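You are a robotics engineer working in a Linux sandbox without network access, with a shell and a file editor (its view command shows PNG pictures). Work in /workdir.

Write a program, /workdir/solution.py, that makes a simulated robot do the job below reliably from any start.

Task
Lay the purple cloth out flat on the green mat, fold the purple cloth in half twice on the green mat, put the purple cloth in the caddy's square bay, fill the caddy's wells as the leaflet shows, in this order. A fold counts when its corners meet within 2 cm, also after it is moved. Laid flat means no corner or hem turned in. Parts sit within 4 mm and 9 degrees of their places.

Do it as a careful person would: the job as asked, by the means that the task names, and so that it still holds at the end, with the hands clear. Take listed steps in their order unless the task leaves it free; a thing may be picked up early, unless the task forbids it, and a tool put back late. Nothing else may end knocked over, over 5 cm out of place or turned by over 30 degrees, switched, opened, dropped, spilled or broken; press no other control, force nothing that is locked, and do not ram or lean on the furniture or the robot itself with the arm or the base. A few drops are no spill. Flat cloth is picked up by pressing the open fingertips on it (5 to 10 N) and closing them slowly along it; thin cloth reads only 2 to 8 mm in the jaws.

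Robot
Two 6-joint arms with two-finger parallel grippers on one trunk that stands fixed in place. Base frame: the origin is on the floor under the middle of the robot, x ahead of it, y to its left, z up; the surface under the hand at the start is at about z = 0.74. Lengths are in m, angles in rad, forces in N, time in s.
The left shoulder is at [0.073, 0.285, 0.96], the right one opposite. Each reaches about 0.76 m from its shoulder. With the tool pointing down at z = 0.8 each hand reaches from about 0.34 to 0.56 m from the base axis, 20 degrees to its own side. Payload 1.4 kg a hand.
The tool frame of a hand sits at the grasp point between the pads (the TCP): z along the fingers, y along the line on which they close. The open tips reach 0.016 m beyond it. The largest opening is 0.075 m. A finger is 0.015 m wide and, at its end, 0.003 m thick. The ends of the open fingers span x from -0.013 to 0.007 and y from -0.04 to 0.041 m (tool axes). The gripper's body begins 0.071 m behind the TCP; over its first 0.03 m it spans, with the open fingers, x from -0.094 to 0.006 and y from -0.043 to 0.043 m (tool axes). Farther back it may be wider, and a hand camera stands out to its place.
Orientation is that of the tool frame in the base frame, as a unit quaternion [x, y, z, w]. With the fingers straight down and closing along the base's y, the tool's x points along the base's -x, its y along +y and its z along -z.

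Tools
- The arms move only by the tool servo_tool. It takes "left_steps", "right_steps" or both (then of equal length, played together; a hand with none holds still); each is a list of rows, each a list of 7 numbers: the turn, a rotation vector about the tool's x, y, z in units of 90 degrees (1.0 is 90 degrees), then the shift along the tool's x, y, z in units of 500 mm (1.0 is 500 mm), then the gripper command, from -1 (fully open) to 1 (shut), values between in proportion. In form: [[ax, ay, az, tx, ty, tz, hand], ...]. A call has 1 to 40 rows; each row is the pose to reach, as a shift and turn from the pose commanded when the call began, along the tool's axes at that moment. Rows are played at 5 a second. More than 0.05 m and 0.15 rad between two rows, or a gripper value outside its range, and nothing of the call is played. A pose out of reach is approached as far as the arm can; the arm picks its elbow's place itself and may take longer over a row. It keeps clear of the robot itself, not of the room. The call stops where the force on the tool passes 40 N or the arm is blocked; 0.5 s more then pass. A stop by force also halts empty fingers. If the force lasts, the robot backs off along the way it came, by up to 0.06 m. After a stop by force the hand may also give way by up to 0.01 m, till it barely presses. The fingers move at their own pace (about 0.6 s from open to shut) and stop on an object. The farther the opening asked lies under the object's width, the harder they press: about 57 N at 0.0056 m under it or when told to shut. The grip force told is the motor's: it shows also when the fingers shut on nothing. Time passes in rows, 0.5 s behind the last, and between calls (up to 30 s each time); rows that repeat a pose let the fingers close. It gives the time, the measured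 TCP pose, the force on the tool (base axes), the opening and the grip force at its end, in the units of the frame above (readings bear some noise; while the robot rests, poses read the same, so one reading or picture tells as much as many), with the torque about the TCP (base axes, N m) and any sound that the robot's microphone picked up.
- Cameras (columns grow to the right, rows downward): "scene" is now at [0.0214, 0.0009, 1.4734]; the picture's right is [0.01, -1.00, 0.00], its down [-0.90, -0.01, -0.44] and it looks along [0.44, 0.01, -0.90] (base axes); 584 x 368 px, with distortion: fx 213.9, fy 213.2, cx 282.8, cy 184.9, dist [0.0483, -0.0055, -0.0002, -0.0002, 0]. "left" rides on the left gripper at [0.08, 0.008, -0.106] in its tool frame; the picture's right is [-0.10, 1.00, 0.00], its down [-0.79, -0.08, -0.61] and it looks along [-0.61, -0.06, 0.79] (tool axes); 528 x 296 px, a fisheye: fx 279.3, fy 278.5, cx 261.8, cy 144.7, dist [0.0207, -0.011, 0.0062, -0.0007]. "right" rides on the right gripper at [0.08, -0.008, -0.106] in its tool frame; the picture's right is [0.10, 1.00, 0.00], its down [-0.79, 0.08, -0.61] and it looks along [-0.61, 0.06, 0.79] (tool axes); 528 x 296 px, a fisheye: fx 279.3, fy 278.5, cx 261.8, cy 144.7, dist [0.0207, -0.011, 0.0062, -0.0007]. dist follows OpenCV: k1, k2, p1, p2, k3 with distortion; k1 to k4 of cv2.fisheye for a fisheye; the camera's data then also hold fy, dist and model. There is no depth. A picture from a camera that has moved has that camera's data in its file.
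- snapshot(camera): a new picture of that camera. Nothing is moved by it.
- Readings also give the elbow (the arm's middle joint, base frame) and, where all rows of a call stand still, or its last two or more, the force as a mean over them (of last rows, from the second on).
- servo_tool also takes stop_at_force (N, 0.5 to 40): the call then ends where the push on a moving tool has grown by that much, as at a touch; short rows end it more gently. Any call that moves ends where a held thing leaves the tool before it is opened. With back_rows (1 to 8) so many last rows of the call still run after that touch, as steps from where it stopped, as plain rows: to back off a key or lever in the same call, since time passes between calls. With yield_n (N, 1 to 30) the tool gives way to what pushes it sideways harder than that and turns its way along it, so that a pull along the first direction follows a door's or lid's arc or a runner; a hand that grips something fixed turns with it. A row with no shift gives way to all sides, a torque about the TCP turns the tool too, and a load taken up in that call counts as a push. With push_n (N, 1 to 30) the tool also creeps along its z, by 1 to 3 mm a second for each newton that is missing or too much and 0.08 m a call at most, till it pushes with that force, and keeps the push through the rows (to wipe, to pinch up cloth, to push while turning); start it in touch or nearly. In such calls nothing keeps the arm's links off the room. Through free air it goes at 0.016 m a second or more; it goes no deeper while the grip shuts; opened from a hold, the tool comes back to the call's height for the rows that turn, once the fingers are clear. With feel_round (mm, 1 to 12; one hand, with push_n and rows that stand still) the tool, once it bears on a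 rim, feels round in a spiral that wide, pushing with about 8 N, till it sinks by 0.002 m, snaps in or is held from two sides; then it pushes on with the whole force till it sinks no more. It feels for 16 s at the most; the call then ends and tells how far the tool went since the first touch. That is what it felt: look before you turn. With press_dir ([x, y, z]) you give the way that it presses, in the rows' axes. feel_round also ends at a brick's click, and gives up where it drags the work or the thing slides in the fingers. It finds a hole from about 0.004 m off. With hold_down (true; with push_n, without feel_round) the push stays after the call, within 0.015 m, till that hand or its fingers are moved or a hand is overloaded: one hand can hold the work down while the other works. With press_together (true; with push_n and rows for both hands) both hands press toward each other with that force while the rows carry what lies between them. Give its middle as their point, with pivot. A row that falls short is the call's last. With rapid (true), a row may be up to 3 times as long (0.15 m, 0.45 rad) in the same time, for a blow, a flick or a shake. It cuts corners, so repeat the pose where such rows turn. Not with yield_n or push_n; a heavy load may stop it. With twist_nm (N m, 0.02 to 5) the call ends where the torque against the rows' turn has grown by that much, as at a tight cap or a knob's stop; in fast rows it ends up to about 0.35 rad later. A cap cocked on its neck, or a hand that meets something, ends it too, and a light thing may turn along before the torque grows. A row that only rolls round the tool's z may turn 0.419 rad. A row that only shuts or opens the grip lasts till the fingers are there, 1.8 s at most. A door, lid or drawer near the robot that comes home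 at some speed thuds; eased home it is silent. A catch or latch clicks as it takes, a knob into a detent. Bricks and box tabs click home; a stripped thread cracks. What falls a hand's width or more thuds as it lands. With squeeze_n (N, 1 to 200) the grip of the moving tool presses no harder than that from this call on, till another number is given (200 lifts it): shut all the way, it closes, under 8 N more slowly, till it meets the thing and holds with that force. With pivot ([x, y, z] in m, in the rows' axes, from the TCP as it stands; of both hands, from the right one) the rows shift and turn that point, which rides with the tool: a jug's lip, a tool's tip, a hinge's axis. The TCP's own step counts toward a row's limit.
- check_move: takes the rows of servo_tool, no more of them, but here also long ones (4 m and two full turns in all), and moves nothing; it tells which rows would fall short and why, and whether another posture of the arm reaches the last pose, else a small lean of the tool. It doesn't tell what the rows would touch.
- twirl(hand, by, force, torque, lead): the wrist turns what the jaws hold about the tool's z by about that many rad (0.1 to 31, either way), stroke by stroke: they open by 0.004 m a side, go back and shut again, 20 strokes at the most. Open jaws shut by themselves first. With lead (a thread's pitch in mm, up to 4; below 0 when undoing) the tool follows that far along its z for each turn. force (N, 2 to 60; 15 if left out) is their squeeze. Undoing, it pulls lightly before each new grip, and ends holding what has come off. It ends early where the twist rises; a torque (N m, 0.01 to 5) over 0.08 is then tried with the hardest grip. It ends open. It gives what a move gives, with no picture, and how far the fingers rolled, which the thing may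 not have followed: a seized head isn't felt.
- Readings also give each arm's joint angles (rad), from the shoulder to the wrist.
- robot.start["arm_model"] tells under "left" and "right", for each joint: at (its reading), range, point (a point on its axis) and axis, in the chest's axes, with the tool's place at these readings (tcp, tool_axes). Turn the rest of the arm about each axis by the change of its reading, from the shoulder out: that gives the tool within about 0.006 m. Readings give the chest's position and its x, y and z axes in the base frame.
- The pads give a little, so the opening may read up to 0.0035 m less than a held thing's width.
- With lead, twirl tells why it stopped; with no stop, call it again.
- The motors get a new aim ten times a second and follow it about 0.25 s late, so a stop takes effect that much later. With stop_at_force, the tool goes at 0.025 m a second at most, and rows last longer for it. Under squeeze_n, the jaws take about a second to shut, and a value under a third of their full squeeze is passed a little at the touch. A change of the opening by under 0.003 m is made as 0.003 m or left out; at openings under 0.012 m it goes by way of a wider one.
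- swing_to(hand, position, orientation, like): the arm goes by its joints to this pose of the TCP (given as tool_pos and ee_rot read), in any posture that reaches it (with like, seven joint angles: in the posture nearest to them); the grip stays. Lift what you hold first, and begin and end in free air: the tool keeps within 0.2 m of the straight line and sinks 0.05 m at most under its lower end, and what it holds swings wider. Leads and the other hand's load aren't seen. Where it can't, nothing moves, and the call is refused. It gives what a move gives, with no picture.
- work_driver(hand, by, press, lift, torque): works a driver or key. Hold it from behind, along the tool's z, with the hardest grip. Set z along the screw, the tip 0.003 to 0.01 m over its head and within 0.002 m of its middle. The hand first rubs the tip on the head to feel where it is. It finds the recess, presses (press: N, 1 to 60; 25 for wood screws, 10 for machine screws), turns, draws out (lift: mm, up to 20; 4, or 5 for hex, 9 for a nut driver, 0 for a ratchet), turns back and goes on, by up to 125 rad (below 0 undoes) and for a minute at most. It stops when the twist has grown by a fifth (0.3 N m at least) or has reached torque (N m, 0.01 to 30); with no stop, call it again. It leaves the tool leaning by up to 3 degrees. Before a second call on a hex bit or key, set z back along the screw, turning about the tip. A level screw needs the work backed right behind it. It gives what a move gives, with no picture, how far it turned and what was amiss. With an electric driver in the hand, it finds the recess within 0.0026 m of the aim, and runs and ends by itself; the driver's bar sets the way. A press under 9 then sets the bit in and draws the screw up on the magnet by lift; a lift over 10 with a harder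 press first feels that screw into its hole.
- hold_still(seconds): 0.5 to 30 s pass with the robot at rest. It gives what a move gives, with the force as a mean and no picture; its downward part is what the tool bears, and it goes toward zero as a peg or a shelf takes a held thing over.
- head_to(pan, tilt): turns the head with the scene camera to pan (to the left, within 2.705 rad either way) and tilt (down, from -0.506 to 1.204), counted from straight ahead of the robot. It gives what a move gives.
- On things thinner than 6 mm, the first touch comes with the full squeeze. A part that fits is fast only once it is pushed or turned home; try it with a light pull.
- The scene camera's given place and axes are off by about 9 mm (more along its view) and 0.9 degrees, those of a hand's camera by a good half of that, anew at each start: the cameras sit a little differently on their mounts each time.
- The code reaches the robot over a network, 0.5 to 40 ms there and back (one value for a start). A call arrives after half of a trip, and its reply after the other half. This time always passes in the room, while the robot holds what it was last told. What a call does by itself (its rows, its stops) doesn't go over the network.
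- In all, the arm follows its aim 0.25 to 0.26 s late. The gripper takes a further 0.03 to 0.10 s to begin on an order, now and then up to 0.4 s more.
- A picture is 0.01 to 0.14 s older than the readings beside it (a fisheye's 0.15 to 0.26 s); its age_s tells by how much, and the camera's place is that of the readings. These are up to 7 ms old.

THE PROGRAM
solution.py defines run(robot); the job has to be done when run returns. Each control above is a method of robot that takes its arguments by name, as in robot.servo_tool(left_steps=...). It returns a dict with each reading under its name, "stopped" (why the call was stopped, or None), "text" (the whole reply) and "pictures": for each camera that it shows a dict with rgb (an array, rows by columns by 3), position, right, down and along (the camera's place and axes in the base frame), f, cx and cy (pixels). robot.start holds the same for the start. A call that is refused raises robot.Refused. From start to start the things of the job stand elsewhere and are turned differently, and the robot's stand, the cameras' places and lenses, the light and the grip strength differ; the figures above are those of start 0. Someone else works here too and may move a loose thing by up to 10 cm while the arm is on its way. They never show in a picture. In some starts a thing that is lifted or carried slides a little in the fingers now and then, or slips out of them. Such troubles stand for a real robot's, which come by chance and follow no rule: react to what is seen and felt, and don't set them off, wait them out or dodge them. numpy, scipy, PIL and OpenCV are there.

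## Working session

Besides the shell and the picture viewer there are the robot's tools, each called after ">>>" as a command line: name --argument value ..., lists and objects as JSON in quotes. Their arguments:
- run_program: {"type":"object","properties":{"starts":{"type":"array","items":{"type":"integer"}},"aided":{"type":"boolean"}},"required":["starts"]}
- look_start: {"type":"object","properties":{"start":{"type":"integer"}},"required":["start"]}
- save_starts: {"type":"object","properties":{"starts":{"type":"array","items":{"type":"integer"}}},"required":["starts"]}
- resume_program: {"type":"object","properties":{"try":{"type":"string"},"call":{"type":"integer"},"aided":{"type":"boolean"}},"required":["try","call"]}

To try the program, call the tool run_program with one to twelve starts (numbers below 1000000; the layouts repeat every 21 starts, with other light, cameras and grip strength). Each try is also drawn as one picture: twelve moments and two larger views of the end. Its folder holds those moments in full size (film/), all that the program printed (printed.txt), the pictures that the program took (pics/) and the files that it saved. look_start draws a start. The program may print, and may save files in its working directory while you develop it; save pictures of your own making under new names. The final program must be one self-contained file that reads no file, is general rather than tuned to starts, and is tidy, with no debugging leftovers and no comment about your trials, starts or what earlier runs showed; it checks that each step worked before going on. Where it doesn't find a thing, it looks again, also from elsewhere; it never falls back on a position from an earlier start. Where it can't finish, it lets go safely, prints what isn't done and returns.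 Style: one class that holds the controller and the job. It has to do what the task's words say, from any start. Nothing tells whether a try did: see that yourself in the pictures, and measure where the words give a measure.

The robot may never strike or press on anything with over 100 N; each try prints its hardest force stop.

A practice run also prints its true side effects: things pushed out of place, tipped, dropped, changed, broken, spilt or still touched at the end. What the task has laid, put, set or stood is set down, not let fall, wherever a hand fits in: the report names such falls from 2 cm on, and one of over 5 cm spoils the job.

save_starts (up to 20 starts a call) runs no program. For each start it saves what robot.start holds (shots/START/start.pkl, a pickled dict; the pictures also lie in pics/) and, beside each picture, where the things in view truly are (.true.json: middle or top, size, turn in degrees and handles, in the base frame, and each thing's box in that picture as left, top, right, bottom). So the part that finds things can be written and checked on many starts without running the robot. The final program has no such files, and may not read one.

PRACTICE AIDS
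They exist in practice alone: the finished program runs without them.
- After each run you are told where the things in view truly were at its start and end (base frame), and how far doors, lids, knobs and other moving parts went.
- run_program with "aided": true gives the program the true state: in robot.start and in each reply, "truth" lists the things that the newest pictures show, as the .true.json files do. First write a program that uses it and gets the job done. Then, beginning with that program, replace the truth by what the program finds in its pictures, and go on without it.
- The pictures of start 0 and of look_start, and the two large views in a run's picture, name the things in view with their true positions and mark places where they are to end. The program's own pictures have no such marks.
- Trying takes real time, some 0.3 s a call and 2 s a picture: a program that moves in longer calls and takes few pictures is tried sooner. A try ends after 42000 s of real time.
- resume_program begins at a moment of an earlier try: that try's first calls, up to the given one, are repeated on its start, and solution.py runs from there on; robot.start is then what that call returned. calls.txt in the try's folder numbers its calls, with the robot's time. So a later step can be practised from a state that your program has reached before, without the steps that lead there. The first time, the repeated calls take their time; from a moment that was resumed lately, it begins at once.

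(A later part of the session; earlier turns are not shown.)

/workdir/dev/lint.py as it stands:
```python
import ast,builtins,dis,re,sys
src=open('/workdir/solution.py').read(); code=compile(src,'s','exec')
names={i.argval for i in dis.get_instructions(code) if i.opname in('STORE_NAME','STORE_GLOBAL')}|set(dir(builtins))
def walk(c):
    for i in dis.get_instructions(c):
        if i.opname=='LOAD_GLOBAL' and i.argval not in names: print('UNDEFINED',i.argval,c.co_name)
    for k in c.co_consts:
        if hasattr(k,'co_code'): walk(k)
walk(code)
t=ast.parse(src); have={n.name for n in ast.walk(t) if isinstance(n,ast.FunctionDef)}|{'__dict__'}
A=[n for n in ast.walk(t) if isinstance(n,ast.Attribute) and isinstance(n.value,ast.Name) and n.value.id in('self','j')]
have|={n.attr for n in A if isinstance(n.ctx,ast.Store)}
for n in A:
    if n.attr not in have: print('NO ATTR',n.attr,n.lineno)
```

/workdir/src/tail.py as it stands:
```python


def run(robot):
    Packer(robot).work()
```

View /workdir/view/a.png

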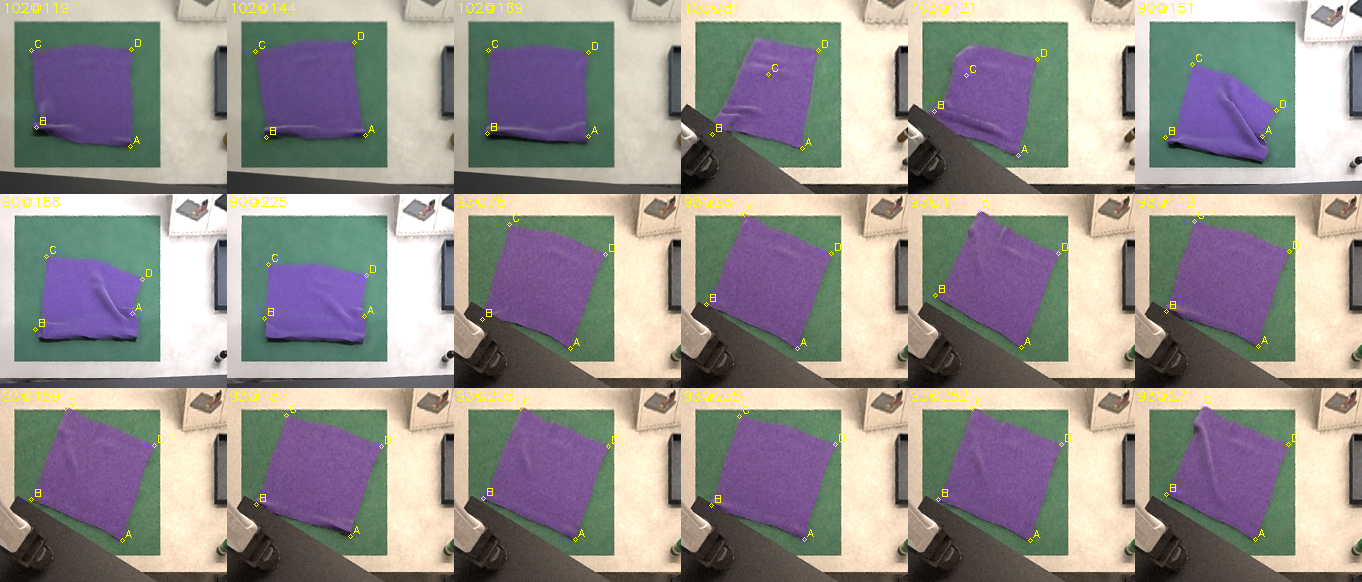

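```bash
cd /workdir && wc -l src/*.py && cat mk.sh && cat src/p4_cloth.py
```

```text
    96 src/p0_head.py
   257 src/p1_geo.py
   411 src/p2_vis.py
   349 src/p3_ctl.py
   102 src/p3z_world.py
   466 src/p4_cloth.py
   303 src/p5_parts.py
    32 src/p6_job.py
     4 src/tail.py
  2020 total
#!/bin/bash
# usage: mk.sh [experiment file]
cd /workdir
if [ -n "$1" ]; then cat src/p*.py dev/devtools.py "$@" > solution.py; else cat src/p*.py src/tail.py > solution.py; fi
python3 -m py_compile solution.py
python3 dev/lint.py

    # ---- Handling the cloth ------------------------------------------------------------
    def survey_cloth(self):
        """The cloth's outline as the head sees it with the hands out of the way."""
        self.park()
        for pan in (0.0, 0.5, -0.5):
            shape = cloth_shape(self.scene(pan), self.mat, np.arange(-0.36, 0.36, 0.002),
                                np.arange(-0.72, 0.4, 0.002), CLOTH_Z)
            if shape is not None and shape.area > 0.005:
                return shape
        raise Trouble("the purple cloth is not to be seen")

    def hover(self, goals, opening, rise=0.06):
        """Brings the hands over their poses from above."""
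        self.rise(*goals, z=0.86)
        self.swing({hand: self.reach(hand, at_height(tip, 0.9), axes) for hand, (tip, axes) in goals.items()},
                   dict.fromkeys(goals, opening))
        self.follow({hand: [(tip + rise * UP, axes)] for hand, (tip, axes) in goals.items()}, adapt=True)

    def touch_down(self, goals, force, clear):
        """Lines the fingertips up `clear` over their poses, and sets them down with this force."""
        above = {hand: (tip + clear * UP, axes) for hand, (tip, axes) in goals.items()}
        self.follow({hand: [pose] for hand, pose in above.items()}, 0.012)
        self.settle({hand: pose[0] for hand, pose in above.items()}, 0.002)
        self.follow({hand: [pose] for hand, pose in goals.items()}, 0.01)
        if force:
            self.press(goals, force)

    def plan_bite(self, hand, edge, closing, depth, tilt, flipped, best_lean=0.0):
        """The pose with one fingertip beside the cloth's edge and the other this deep on it, leaning only sideways."""
        options = []
        for lean, swivel in product(np.arange(-0.8, 0.96, 0.05), (0, 0.15, -0.15, 0.3, -0.3)):
            axes = jaw_axes(closing + swivel, tilt, lean, flipped)
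            inner = at_height(edge + depth * towards(closing), MAT_Z + 0.005 * abs(axes[2, 0]) + np.tan(tilt) * (depth + OUTSIDE) / 2)
            options.append((abs(lean - best_lean) + 1.5 * abs(swivel), [(inner - (depth + OUTSIDE) / 2 * towards(closing + swivel), axes)]))
        return self.choose(hand, options, (depth + OUTSIDE) / np.cos(tilt))[0][0]

    def bite(self, goals, closing, depth, lead=0.012):
        """Pins the cloth with the inner fingertips and slowly brings the outer ones up to them. Gives the pinned spots.

        The soft arms are led into the cloth by `lead`, so that the outer fingertips slide and the inner ones stay.
        """
        self.grip(dict.fromkeys(goals, depth + OUTSIDE))
        self.touch_down(goals, 7.0, 0.018)
        pinned = {}
        for _ in range(3):
            shares = np.r_[np.linspace(0, 1, 2 + int(max(map(self.width, goals)) / 0.007)), 1]
            commands = {}
            for hand in goals:
                tip, axes = self.pose(hand)
                slide = self.width(hand) / 2 * axes[:, 1] * np.sign(axes[:, 1] @ towards(closing))
                pinned.setdefault(hand, tip + slide)
                point, axes, _ = forward(hand, self.command[hand])
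                commands[hand] = [inverse(hand, (point + share * slide * [1, 1, 0] + lead * towards(closing), axes))[0] for share in shares]
            if self.play(commands, {hand: self.width(hand) * (1 - shares) for hand in goals}, squeeze_n=20):
                break
            self.opening.update({hand: self.width(hand) for hand in goals})
            self.press(goals)
        self.grip(dict.fromkeys(goals, 0.0), squeeze_n=200)
        return pinned

    def left_behind(self, hand, edge, closing, depth):
        """Whether a layer of the cloth still lies on the mat between `edge` and this depth."""
        view = self.look(hand)
        pixels = project(view, grid((*edge[:2], closing), np.linspace(depth / 2, depth, 8), np.linspace(-0.008, 0.008, 5), CLOTH_Z))
        return (sample(view.purple, pixels) * (1 - sample(view.hidden, pixels, 1))).mean() > 0.4

    def holds_cloth(self, hand):
        return self.opening[hand] == 0 and self.width(hand) > 0.0008

    def carry(self, routes, step=0.02):
        done = self.follow(routes, step, adapt=True)
        if not all(self.holds_cloth(hand) for hand in routes):
            raise Trouble("the cloth slipped out of the fingers")
        if not done and any(np.linalg.norm(self.pose(hand)[0] - route[-1][0]) > 0.04 for hand, route in routes.items()):
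            raise Trouble("an arm was held up while it carried the cloth")

    def put_down_cloth(self):
        """Lays whatever the hands still hold of the cloth out on the mat and lets go."""
        holding = [hand for hand in SIDE if self.holds_cloth(hand)]
        empty = [hand for hand in SIDE if hand not in holding]
        if empty:
            self.grip({hand: max(0.03, self.opening[hand]) for hand in empty})
            self.park(*empty)
        if holding:
            routes = {}
            for hand in holding:
                tip, axes = self.pose(hand)
                y = 0.12 * SIDE[hand] * (len(holding) - 1)
                stops = [[0.1, y, tip[2]], [-0.12, y, 0.765]] if tip[2] > 0.82 else [local(at_height(tip, 0.76), self.sheet)]
                routes[hand] = [(place(stop, self.sheet), axes) for stop in stops]
            self.follow(routes, 0.02, adapt=True)
            self.grip({hand: 0.03 for hand in holding}, 3)
            self.park(*holding)

    @contextmanager
    def handling_cloth(self):
        """Frees the hands if the step within fails, so that another can be tried."""
        try:
            yield
        except Trouble as trouble:
            print(f"Trying again, as {trouble}.")
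            self.put_down_cloth()

    # ---- Laying the cloth flat ---------------------------------------------------------
    def touchdown(self, sheet):
        """The farthest place (x and y in `sheet`) from which the hands can start to draw the hanging cloth down."""
        spots = np.array(list(product(np.arange(0, 0.221, 0.005), (0, -0.02, -0.04, 0.02, 0.04), [0])))
        fine = local(place(spots, sheet), self.mat)[:, 0] < np.where(spots[:, 1] < 0, 0.19, 0.235)
        for hand, side in SIDE.items():
            fine &= np.linalg.norm((place(spots + [0.018, 0.138 * side, 0], sheet) - arm_base(hand))[:, :2], axis=1) < 0.775
        return spots[np.argmax(fine + np.minimum(spots[:, 0], 0.19) + 0.1 * spots[:, 0] - 0.3 * np.abs(spots[:, 1])), :2]

    def best_place(self, half, strains):
        """The frame on the mat, for a cloth of these half sides, at which the strains that it gives are least."""
        frames = [np.r_[place([x, y, 0], self.mat)[:2], self.mat[2] + yaw]
                  for x, y, yaw in product(np.linspace(-0.11, 0.11, 21), np.linspace(-0.055, 0.055, 11), np.linspace(-0.3, 0.3, 7))
                  if (np.abs(about_z(yaw)[:2, :2]) @ half + np.abs([x, y])).max() < MAT_HALF - 0.0145]
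        return min(frames, key=lambda frame: np.sum(np.maximum(strains(frame), 0) ** 2) + 0.05 * np.sum((frame - self.mat) ** 2))

    def sheet_strains(self, frame):
        """What makes it hard for the arms to lay the open cloth here, and to take it up again."""
        near = {hand: place([-0.15, 0.15 * side, 0], frame) for hand, side in SIDE.items()}
        run_up, aside = self.touchdown(frame)
        return [0.21 - run_up, 8 * (0.17 - run_up), 0.5 * abs(aside), distance("right", near["right"]) - 0.48,
                *(weight * (least - point[0]) for point in near.values() for weight, least in ((0.4, 0.3), (8, 0.2)))]

    def strip_strains(self, frame):
        """What makes it hard for the arms to lay the cloth here in the first fold, and to fold it again."""
        start = place([[-STRIP_START, -0.15, 0], [-STRIP_START, 0.15, 0]], frame)
        return [10 * (0.195 - start[:, 0].min()), 5 * (-0.24 - local(start, self.mat)[:, 0].min()),
                2 * (distance("left", place([0, -0.14, 0], frame)) - 0.43), distance("right", place([0, -0.14, 0], frame)) - 0.55]

    def lies_open(self, shape):
        """Whether the cloth lies in one layer, with its near hem stretched out."""
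        seen = cloth_box(shape, self.sheet[2])[2]
        return shape.area > 0.82 * CLOTH_SIDE ** 2 and np.linalg.norm(seen[1] - seen[0]) > 0.9 * CLOTH_SIDE

    def lies_flat(self, shape):
        corners = cloth_box(shape, self.sheet[2])[2]
        sides = np.linalg.norm(corners - np.roll(corners, 1, 0), axis=1)
        diagonals = np.linalg.norm(corners[:2] - corners[2:], axis=1) / np.sqrt(2)
        # A corner under the robot's shoulder plate is seen cut off.
        least = 0.915 if corners[:, 0].min() > 0.195 else 0.88
        return (min(*sides, *diagonals) > least * CLOTH_SIDE and shape.area > 0.9 * CLOTH_SIDE ** 2
                and np.abs(local(corners, self.mat)[:, :2]).max() < MAT_HALF)

    def draw_away(self, shape):
        """Pulls the open cloth by a far corner till the near one is clear of the robot's body. Gives its outline."""
        for _ in range(2):
            sheet, _, seen = cloth_box(shape, self.sheet[2])
            side, near, far = min((1, seen[1], seen[2]), (-1, seen[0], seen[3]), key=lambda entry: entry[1][0])
            lacking = np.interp(abs(near[1]), *NEAREST_CORNER) - near[0]
            if lacking < 0:
                break
            edge, closing = far + 0.012 * unit(near - far), sheet[2] - side * np.pi / 2
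            hand, shift = min(SIDE, key=lambda hand: distance(hand, edge)), min(lacking + 0.035, 0.085) * towards(sheet[2] - 0.1 * side)
            goal = {hand: self.plan_bite(hand, edge, closing, CORNER_BITE, 0.1, better_flipped(hand, (edge, closing)))}
            self.hover(goal, FULL_OPENING)
            pinned, axes = self.bite(goal, closing, CORNER_BITE)[hand], goal[hand][1]
            self.carry({hand: [(pinned + 0.015 * UP, axes), (pinned + 0.008 * UP + shift, axes)]}, 0.012)
            self.grip({hand: 0.025}, 2)
            shape = self.survey_cloth()
        return shape

    def choose_hem(self, shape):
        """The corners, for the right and the left hand, that most likely end one free hem."""
        options = []
        for pair in combinations(shape.corners, 2):
            right, left = sorted(pair, key=lambda corner: corner.point @ towards(self.mat[2] + 2.0))
            length = np.linalg.norm(right.point - left.point)
            if abs(length / CLOTH_SIDE - 0.96) < 0.1 and max(distance("right", right.point), distance("left", left.point)) < 0.72:
                shadow = hem_shadow(shape.view, right.point, left.point)
                height = RAISED_Z if shadow > 0.28 else CLOTH_Z
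                options.append((shadow - 2 * (right.share + left.share),
                                {"right": corner_at(right, height), "left": corner_at(left, height)}))
        if not options:
            raise Trouble("no free hem of the cloth is to be seen")
        return max(options, key=lambda option: option[0])[1]

    def inspect_corner(self, hand, corner):
        """The corner as the hand sees it from over the cloth, where it stands out against the table."""
        sight = towards(heading(corner.point - corner.eye)) + 0.7 * corner.outward
        roll = np.clip(wrap(heading(sight) - bearing(hand, corner.point)), -1.4, 1.4)
        self.rise(hand)
        self.swing({hand: self.viewpoint(hand, corner.point, 0.24, roll)}, {hand: FULL_OPENING})
        return corner_near(self.look(hand), corner.point, corner.outward).point

    def plan_scoop(self, hand, point, inward, flipped):
        """The fingertips' way for slipping one finger under a raised corner."""
        options = []
        for swivel, tilt, lean, flip in product((0, -0.25, -0.5, 0.25), (0.7, 0.55, 0.85, 1.0), np.arange(-0.6, 0.61, 0.15), (0, 1)):
            way, end = towards(inward + swivel), point + (0.025 - 0.008 * abs(lean)) * towards(inward) + 0.01 * abs(lean) * UP
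            axes = jaw_axes(inward + swivel, tilt, lean, flip)
            middle = 0.015 * axes[:, 1] * np.sign(axes[:, 1] @ way)
            poses = [(end - back * way + lift * UP + middle, axes) for back, lift in
                     ((0.036, 0.012), (0.036, -0.013), (0.008, -0.013), (0.006, 0.001))]
            room = self.clearance(poses[1], 0.03)[1]
            options.append((np.hypot(swivel, tilt - 0.7) + 2.5 * abs(lean) + 60 * max(0.015 - room, 0) + (flip != flipped), poses, flip))
        return self.choose(hand, options, 0.03, room=(-1, 0.002))

    def plan_nip(self, hand, tip, closing, flipped):
        """The most upright pose in which the hand can come down on `tip`."""
        options = []
        for swivel, lean, aside, flip in product((0, 0.2, -0.2, 0.4, -0.4), np.arange(0, 1.1, 0.05), (0, 0.5, -0.5, 1, -1), (0, 1)):
            axes = turn(lean * towards(bearing(hand, tip) + aside - np.pi / 2)) @ jaw_axes(closing + swivel, 0, 0, flip)
            options.append((abs(swivel) + lean + abs(axes[2, 1]) + 0.3 * (flip != flipped), [(tip, axes), (tip + 0.05 * UP, axes)], flip))
        return self.choose(hand, options, 0.04)

    def scoop_corner(self, hand, poses):
        """Slips one finger under a corner that lies on other layers, and shuts the other on it."""
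        self.hover({hand: poses[0]}, 0.03, rise=0.03)
        self.look(hand)
        self.follow({hand: poses[:1]}, 0.012)
        self.settle({hand: poses[0][0]}, 0.002)
        self.follow({hand: poses[1:]}, 0.006)
        self.grip({hand: 0.0}, 4, squeeze_n=200)

    def nip_corner(self, hand, pose, raised):
        """Takes a corner from above, with the fingers centred on the cloth's tip if that stands up."""
        tip, axes = pose
        self.hover({hand: pose}, 0.042)
        view, offsets = self.look(hand), np.outer(np.arange(-0.03, 0.031, 0.001), unit(axes[:, 1] * [1, 1, 0]))
        across = sample(view.purple, project(view, tip + 0.01 * UP + offsets))
        if across.sum() < 6:
            raise Trouble("a corner of the cloth is not where it was expected")
        tip = tip + raised * across @ offsets / across.sum()
        self.touch_down({hand: (tip, axes)}, 0 if raised else 7.0, 0.028)
        self.grip({hand: 0.0}, 4, squeeze_n=200)

    def take_corner(self, hand, corner, facing):
        """Takes hold of a hem's corner. Gives the fingertips' offset from it, their spot on the hem and the hand's flip."""
        inward, closing, drawn_in = {"left": (-1.2, 0.2, 0.024), "right": (0.7, 0.5, -0.01)}[hand]
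        point = self.inspect_corner(hand, corner)
        raised = point[2] > CLOTH_Z + 0.005
        flipped = better_flipped(hand, (point, facing + closing), (place([-0.13, 0.14 * SIDE[hand], 0], self.sheet), self.sheet[2]))
        if raised and hand == "right":
            with suppress(Trouble):
                poses, flipped = self.plan_scoop(hand, point, facing + closing, flipped)
                self.scoop_corner(hand, poses)
                offset = self.pose(hand)[0] - point
        if not self.holds_cloth(hand):
            offset = (0.012 if raised else 0.017) * towards(facing + inward)
            tip = at_height(point + offset, RAISED_Z - 0.016 if raised else MAT_Z)
            poses, flipped = self.plan_nip(hand, tip, facing + closing, flipped)
            self.nip_corner(hand, poses[0], raised)
        if not self.holds_cloth(hand):
            raise Trouble(f"the {hand} hand missed its corner of the cloth")
        return offset, hem_spot(hand, offset + drawn_in * towards(facing), facing), flipped

    def carry_hem(self, hold, frame, stations, slack=-0.001):
        """Carries the hem's middle through stations: x and z in `frame`, the hands' tilt, and y if it is not 0."""
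        routes = {hand: [(place([x, sum(y) - slack * SIDE[hand], z] + spot, frame), jaw_axes(frame[2], tilt, SPLAY * SIDE[hand], flipped))
                         for x, z, tilt, *y in stations] for hand, (spot, flipped) in hold.items()}
        self.carry(routes)
        return {hand: route[-1][0] for hand, route in routes.items()}

    def make_room(self, pivot):
        """Leans the left hand, and swings its corner about the hem's other end, till the right arm can pass."""
        tip, axes = self.pose("left")
        line = towards(bearing("right", pivot))
        share = np.clip((0.21 - (tip - pivot) @ np.cross(UP, line)) / 0.08, 0, 1)
        if share > 0.2:
            goal = at_height(pivot + about_z(-0.16 * share) @ (tip - pivot) * 0.98, tip[2] + 0.03)
            self.carry({"left": [(tip + 0.025 * UP, axes), (goal, turn(-0.4 * share * line) @ axes)]})

    def take_free_hem(self, hem):
        """Takes the crumpled cloth by the ends of one hem. Gives how the hands hold it, and the hem's frame."""
        facing, hold, corners = heading(hem["left"].point - hem["right"].point) - np.pi / 2, {}, {}
        for hand in SIDE:
            offset, *hold[hand] = self.take_corner(hand, hem[hand], facing)
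            if hand == "left":
                self.make_room(hem["right"].point)
            corners[hand] = self.pose(hand)[0] - offset
        return hold, hem_frame(corners)

    def take_near_hem(self, shape):
        """Takes the open cloth by its near corners. Gives how the hands hold it, and the hem's frame."""
        seen = cloth_box(self.draw_away(shape), self.sheet[2])[2]
        corners = {"right": seen[0], "left": seen[1]}
        facing = hem_frame(corners)[2]
        flips = {hand: better_flipped(hand, (corners[hand], facing)) for hand in SIDE}

        def bites():
            return {hand: self.plan_bite(hand, corners[hand] - 0.011 * towards(facing + side * np.pi / 2),
                                         facing, CORNER_BITE, 0.1, flips[hand], SPLAY * side) for hand, side in SIDE.items()}

        self.hover(bites(), FULL_OPENING)
        corners = {hand: corner_near(self.look(hand), corners[hand], towards(facing + side * 0.75 * np.pi)).point
                   for hand, side in SIDE.items()}
        pinned = self.bite(bites(), facing, CORNER_BITE)
        return {hand: (hem_spot(hand, pinned[hand] - corners[hand], facing) - [0.008, 0, 0], flips[hand]) for hand in SIDE}, hem_frame(corners)

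    def spread(self, hold, start):
        """Lifts the cloth by one hem till it hangs open, and draws it down onto the mat."""
        sheet = self.sheet
        start[2] = sheet[2] + wrap(start[2] - sheet[2])
        for gone, turned, z, tilt in ((0.15, 0.15, 0.86, 0.1), (0.5, 0.55, 0.97, 0.4), (1, 1, 1.07, 0.4)):
            self.carry_hem(hold, start + (sheet - start) * [gone, gone, turned], [(0, z, tilt)], 0.005)
        run_up, aside = self.touchdown(sheet)
        self.carry_hem(hold, sheet, [(run_up, 1.045, 0.8, aside)])
        self.reply = self.robot.hold_still(seconds=1.0)
        tips = self.carry_hem(hold, sheet, [(run_up - share * (run_up + 0.146), z, 0.8 - 0.4 * share, aside * max(1 - share / 0.8, 0))
                                            for share, z in ((0.3, 0.995), (0.57, 0.94), (0.79, 0.87), (0.92, 0.81), (1, 0.753))])
        self.settle({hand: tip + 0.008 * SIDE[hand] * towards(sheet[2] + np.pi / 2) for hand, tip in tips.items()}, 0.003, 1)
        self.grip({hand: 0.03 for hand in SIDE}, 3)

    # ---- Folding and stowing -----------------------------------------------------------
    def fold_first(self, hold, start):
        """Lifts the near hem, lays the hanging cloth down from its other hem and brings the hems together."""
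        strip = self.best_place([0.085, 0.155], self.strip_strains)
        frame = np.r_[place([-STRIP_START, 0, 0], strip)[:2], strip[2]]
        self.carry_hem(hold, start, [(0, 0.8, 0.3)], 0.003)
        self.carry_hem(hold, frame, [(0.11, 1.05, 0.3), (0, 1.045, 0.3)])
        self.reply = self.robot.hold_still(seconds=1.0)
        self.carry_hem(hold, frame, [(0.115, 0.99, 0.2), (0.225, 0.935, 0.2), (0.235, 0.89, 0.2), (0.17, 0.86, 0.3)])
        hem = hem_frame({hand: corner_near(self.look(hand), place([0.08, 0.15 * side, CLOTH_Z], frame),
                                           towards(frame[2] + side * 0.75 * np.pi), 0.07).point for hand, side in SIDE.items()})
        # Wide jaws hold a pleat, which unrolls towards the robot when they open.
        hold = {hand: (spot + [np.interp(self.width(hand), (0.003, 0.0043), (0, 0.01)) - 0.003 * SIDE[hand], 0.008, 0], flipped)
                for hand, (spot, flipped) in hold.items()}
        self.settle(self.carry_hem(hold, hem, [(0.068, 0.818, 0.4), (0.025, 0.778, 0.4), (0, 0.758, 0.4)]), 0.002, 2)
        self.grip({hand: 0.025 for hand in SIDE}, 2)
        self.folds = 1

    def bite_strip(self, hand, shape):
        """Takes both layers at the strip's right end. Gives the bitten edge, the pinned spot, the near corners and the flip."""
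        strip, _, seen = cloth_box(shape, self.mat[2])
        closing, ends = strip[2] + np.pi / 2, {}
        flipped = better_flipped(hand, ((seen[0] + seen[3]) / 2, closing), ((seen[1] + seen[2]) / 2, closing))
        for end, corner in (("left", seen[1]), ("right", seen[0])):
            self.hover({hand: (corner - 0.005 * towards(strip[2]), jaw_axes(closing, 0, 0, flipped))}, FULL_OPENING, rise=0.08)
            ends[end] = outer_corner(self.look(hand), at_height(corner, STRIP_Z), strip[2], SIDE[end])
        closing = heading(ends["left"] - ends["right"])
        edge = at_height(ends["right"] + 0.062 * towards(closing - np.pi / 2), CLOTH_Z)
        self.follow({hand: [(edge + 0.05 * UP, jaw_axes(closing, 0.1, 0, flipped))]}, adapt=True)
        edge = edge_near(self.look(hand), edge, closing)
        pose = self.plan_bite(hand, edge, closing, STRIP_BITE, 0.1, flipped)
        return edge, self.bite({hand: pose}, closing, STRIP_BITE, 0.021)[hand], ends, flipped

    def tow_strip(self, hand, raised, end, move):
        """Draws the strip along by its raised end. Gives the frame of its other end, moved as that is seen to move."""
        (tip, axes), outlines = raised, []
        taut = tip - 0.066 * towards(end[2] + np.pi / 2) - 0.045 * UP
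        for moved, route in ((0, []), (move, [(taut, axes), (taut + move, axes)])):
            self.carry({hand: route + [(tip + moved, about_z(0.3) @ axes)]}, 0.015)
            outlines.append(cloth_near(self.look(hand), place([0.075, -0.03, STRIP_Z], end) + moved, 0.13).edge)
        before = local(outlines[0], end)
        before = before[before[:, 1] > -0.06]
        return least_squares(lambda frame: cdist(place(before, frame), outlines[1]).min(1), end + move,
                             loss="soft_l1", f_scale=0.001, x_scale=[0.01, 0.01, 0.1]).x

    def plan_strip_move(self, strip):
        """The move over the mat that brings the strip's middle as near to the right arm as it needs it."""
        crease = place([[0, 0, 0], [0.08, 0, 0], [0.16, 0, 0]], strip)
        moves = [about_z(strip[2]) @ [-slope * length, -length, 0] for slope, length in product((0, 0.1, 0.2), np.arange(0.04, 0.25, 0.005))]
        moves = [move for move in moves if (local(crease + move, self.mat)[:, :2] + MAT_HALF > [0.022, 0.018]).all()]
        return min([np.zeros(3)] + moves, key=lambda move: max(distance("right", crease[1] + move), 0.54) + 0.3 * np.linalg.norm(move))

    def fold_second(self, shape):
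        """Lays the strip's right end over onto its left end, where the right hand will reach the fold."""
        hand = "left"
        edge, start, ends, flipped = self.bite_strip(hand, shape)
        strip = hem_frame(ends)
        end = np.r_[ends["left"][:2], strip[2]]
        first, span = local(start, end), 0.005 - 2 * local(start, strip)[1]

        def route():
            return [(place(first + [-0.003 * share, share * span, height], end), jaw_axes(end[2] + np.pi / 2, tilt, 0, flipped))
                    for share, height, tilt in ((0, 0.008, 0.1), (0.08, 0.065, 0.1), (0.31, 0.118, -0.05), (0.55, 0.134, -0.4),
                                                (0.8, 0.1, -0.85), (0.97, 0.052, -1.1), (1.04, 0.018, -1.1))]

        self.lift_layers(hand, route()[:3], edge, strip[2] + np.pi / 2, 0.024)
        move = self.plan_strip_move(strip)
        if move.any():
            end = self.tow_strip(hand, route()[2], end, move)
        self.folds = 2
        self.carry({hand: route()[3:]})
        self.settle({hand: route()[-1][0]}, 0.002, 2)
        self.slip_out(hand)

    def slip_out(self, hand):
        """Lets go of the cloth and draws the fingers back along themselves."""
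        self.grip({hand: 0.03}, 3)
        tip, axes = self.pose(hand)
        self.follow({hand: [(tip - 0.04 * axes[:, 2], axes)]}, 0.015, adapt=True)

    def lift_layers(self, hand, route, edge, closing, depth):
        """Lifts the pinched layers along `route`, and lays them back if one of them stays on the mat."""
        self.carry({hand: route[1:]})
        if self.left_behind(hand, edge, closing, depth):
            self.carry({hand: route[-2::-1]})
            self.grip({hand: 0.03}, 3)
            raise Trouble("the fingers missed a layer of the cloth")

    def plan_towing(self, hand, edge, closing):
        """The pose in which the hand takes the folded cloth, and its route, which keeps the pinched edge as level as it can."""
        bay = np.r_[place(at_height(BAY_MIDDLE + [STOW_ASIDE, 0], 0), self.caddy)[:2], self.caddy[2]]
        start = local(edge + STACK_BITE * towards(closing), bay)
        if hand == "left":
            track, heights = towing_track(start, closing - bay[2], [-0.07, 0.225], 0), ((0.225, 0.26), (0.76, 0.768))
        else:
            track = towing_track(start, closing - bay[2], [0, STACK_BITE - 0.089], 0.5 * (distance(hand, bay) < 0.6))
            heights = (-0.055, -0.025, 0.04, 0.14, 0.26), (0.77, 0.786, 0.8, 0.8, 0.772)
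        stations = [(place([x, y, np.interp(y, *heights)], bay), bay[2] + trailing) for x, y, trailing in track]
        lean = np.interp(max(distance(hand, point) for point, _ in stations), (0.46, 0.62), (0, 0.55))
        pose = self.plan_bite(hand, edge, closing, STACK_BITE, STACK_TILT, better_flipped(hand, (edge, closing), stations[-1]), lean)
        grip = about_y(-0.1) @ about_z(-closing) @ pose[1]
        return pose, [self.choose(hand, [(abs(roll) + 2 * abs(swivel), [(point, about_z(way + swivel) @ about_x(roll) @ grip)])
                                         for roll, swivel in product(np.arange(-0.6, 0.61, 0.02), (0, 0.15, -0.15, 0.3, -0.3))],
                                  0.03, room=(-1, 0.012))[0][0] for point, way in stations]

    def stow(self, shape):
        """Draws the folded cloth by its closed edge into the bay, or first to where the right hand reaches it."""
        stack, size, _ = cloth_box(shape, self.mat[2])
        edge = place([0, -size[1] / 2, STACK_Z], stack)
        hand = "left"
        with suppress(Trouble):
            self.plan_towing("right", edge, stack[2] + np.pi / 2)
            hand = "right"
        self.swing({hand: self.viewpoint(hand, edge, 0.28)}, {hand: FULL_OPENING})
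        seen = cloth_box(cloth_near(self.look(hand), at_height(stack, STACK_Z), 0.15), stack[2])[2]
        edge, closing = seen[0] + (0.5 + STOW_ASIDE / 0.15) * (seen[3] - seen[0]), heading(seen[3] - seen[0]) + np.pi / 2
        pose, route = self.plan_towing(hand, edge, closing)
        self.hover({hand: pose}, FULL_OPENING)
        pinned = self.bite({hand: pose}, closing, STACK_BITE)[hand]
        self.carry({hand: [(at_height(pinned, 0.765), pose[1])] + route}, 0.015)
        self.settle({hand: route[-1][0]}, 0.003, 1)
        self.slip_out(hand)

    def looks_folded(self, shape):
        """Whether the outline is that of the cloth after the folds that were made."""
        size = cloth_box(shape, self.mat[2])[1]
        return (self.folds > 0 and np.abs(size - [0.165, 0.3 if self.folds == 1 else 0.165]).max() < 0.035
                and shape.area > 0.8 * size.prod())

    def lay_flat(self):
        """Spreads the cloth till it is seen to lie flat on the mat. Gives its outline."""
        for _ in range(7):
            shape = self.survey_cloth()
            if self.lies_flat(shape):
                return shape
            with self.handling_cloth():
                self.spread(*self.take_near_hem(shape) if self.lies_open(shape) else self.take_free_hem(self.choose_hem(shape)))
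        raise Trouble("the cloth could not be laid flat")

    def pack_cloth(self):
        """Lays, folds and stows the cloth, each time going on from the state in which it is seen."""
        shape = self.lay_flat()
        for _ in range(10):
            if not self.looks_folded(shape):
                self.folds = 0
                if not self.lies_open(shape):
                    shape = self.lay_flat()
            with self.handling_cloth():
                if self.folds == 0:
                    self.fold_first(*self.take_near_hem(shape))
                elif self.folds == 1:
                    self.fold_second(shape)
                elif local(shape.middle, self.caddy)[1] > CADDY_HALF[1]:
                    self.stow(shape)
                else:
                    return shape
            shape = self.survey_cloth()
        raise Trouble("the cloth could not be folded and stowed")
```

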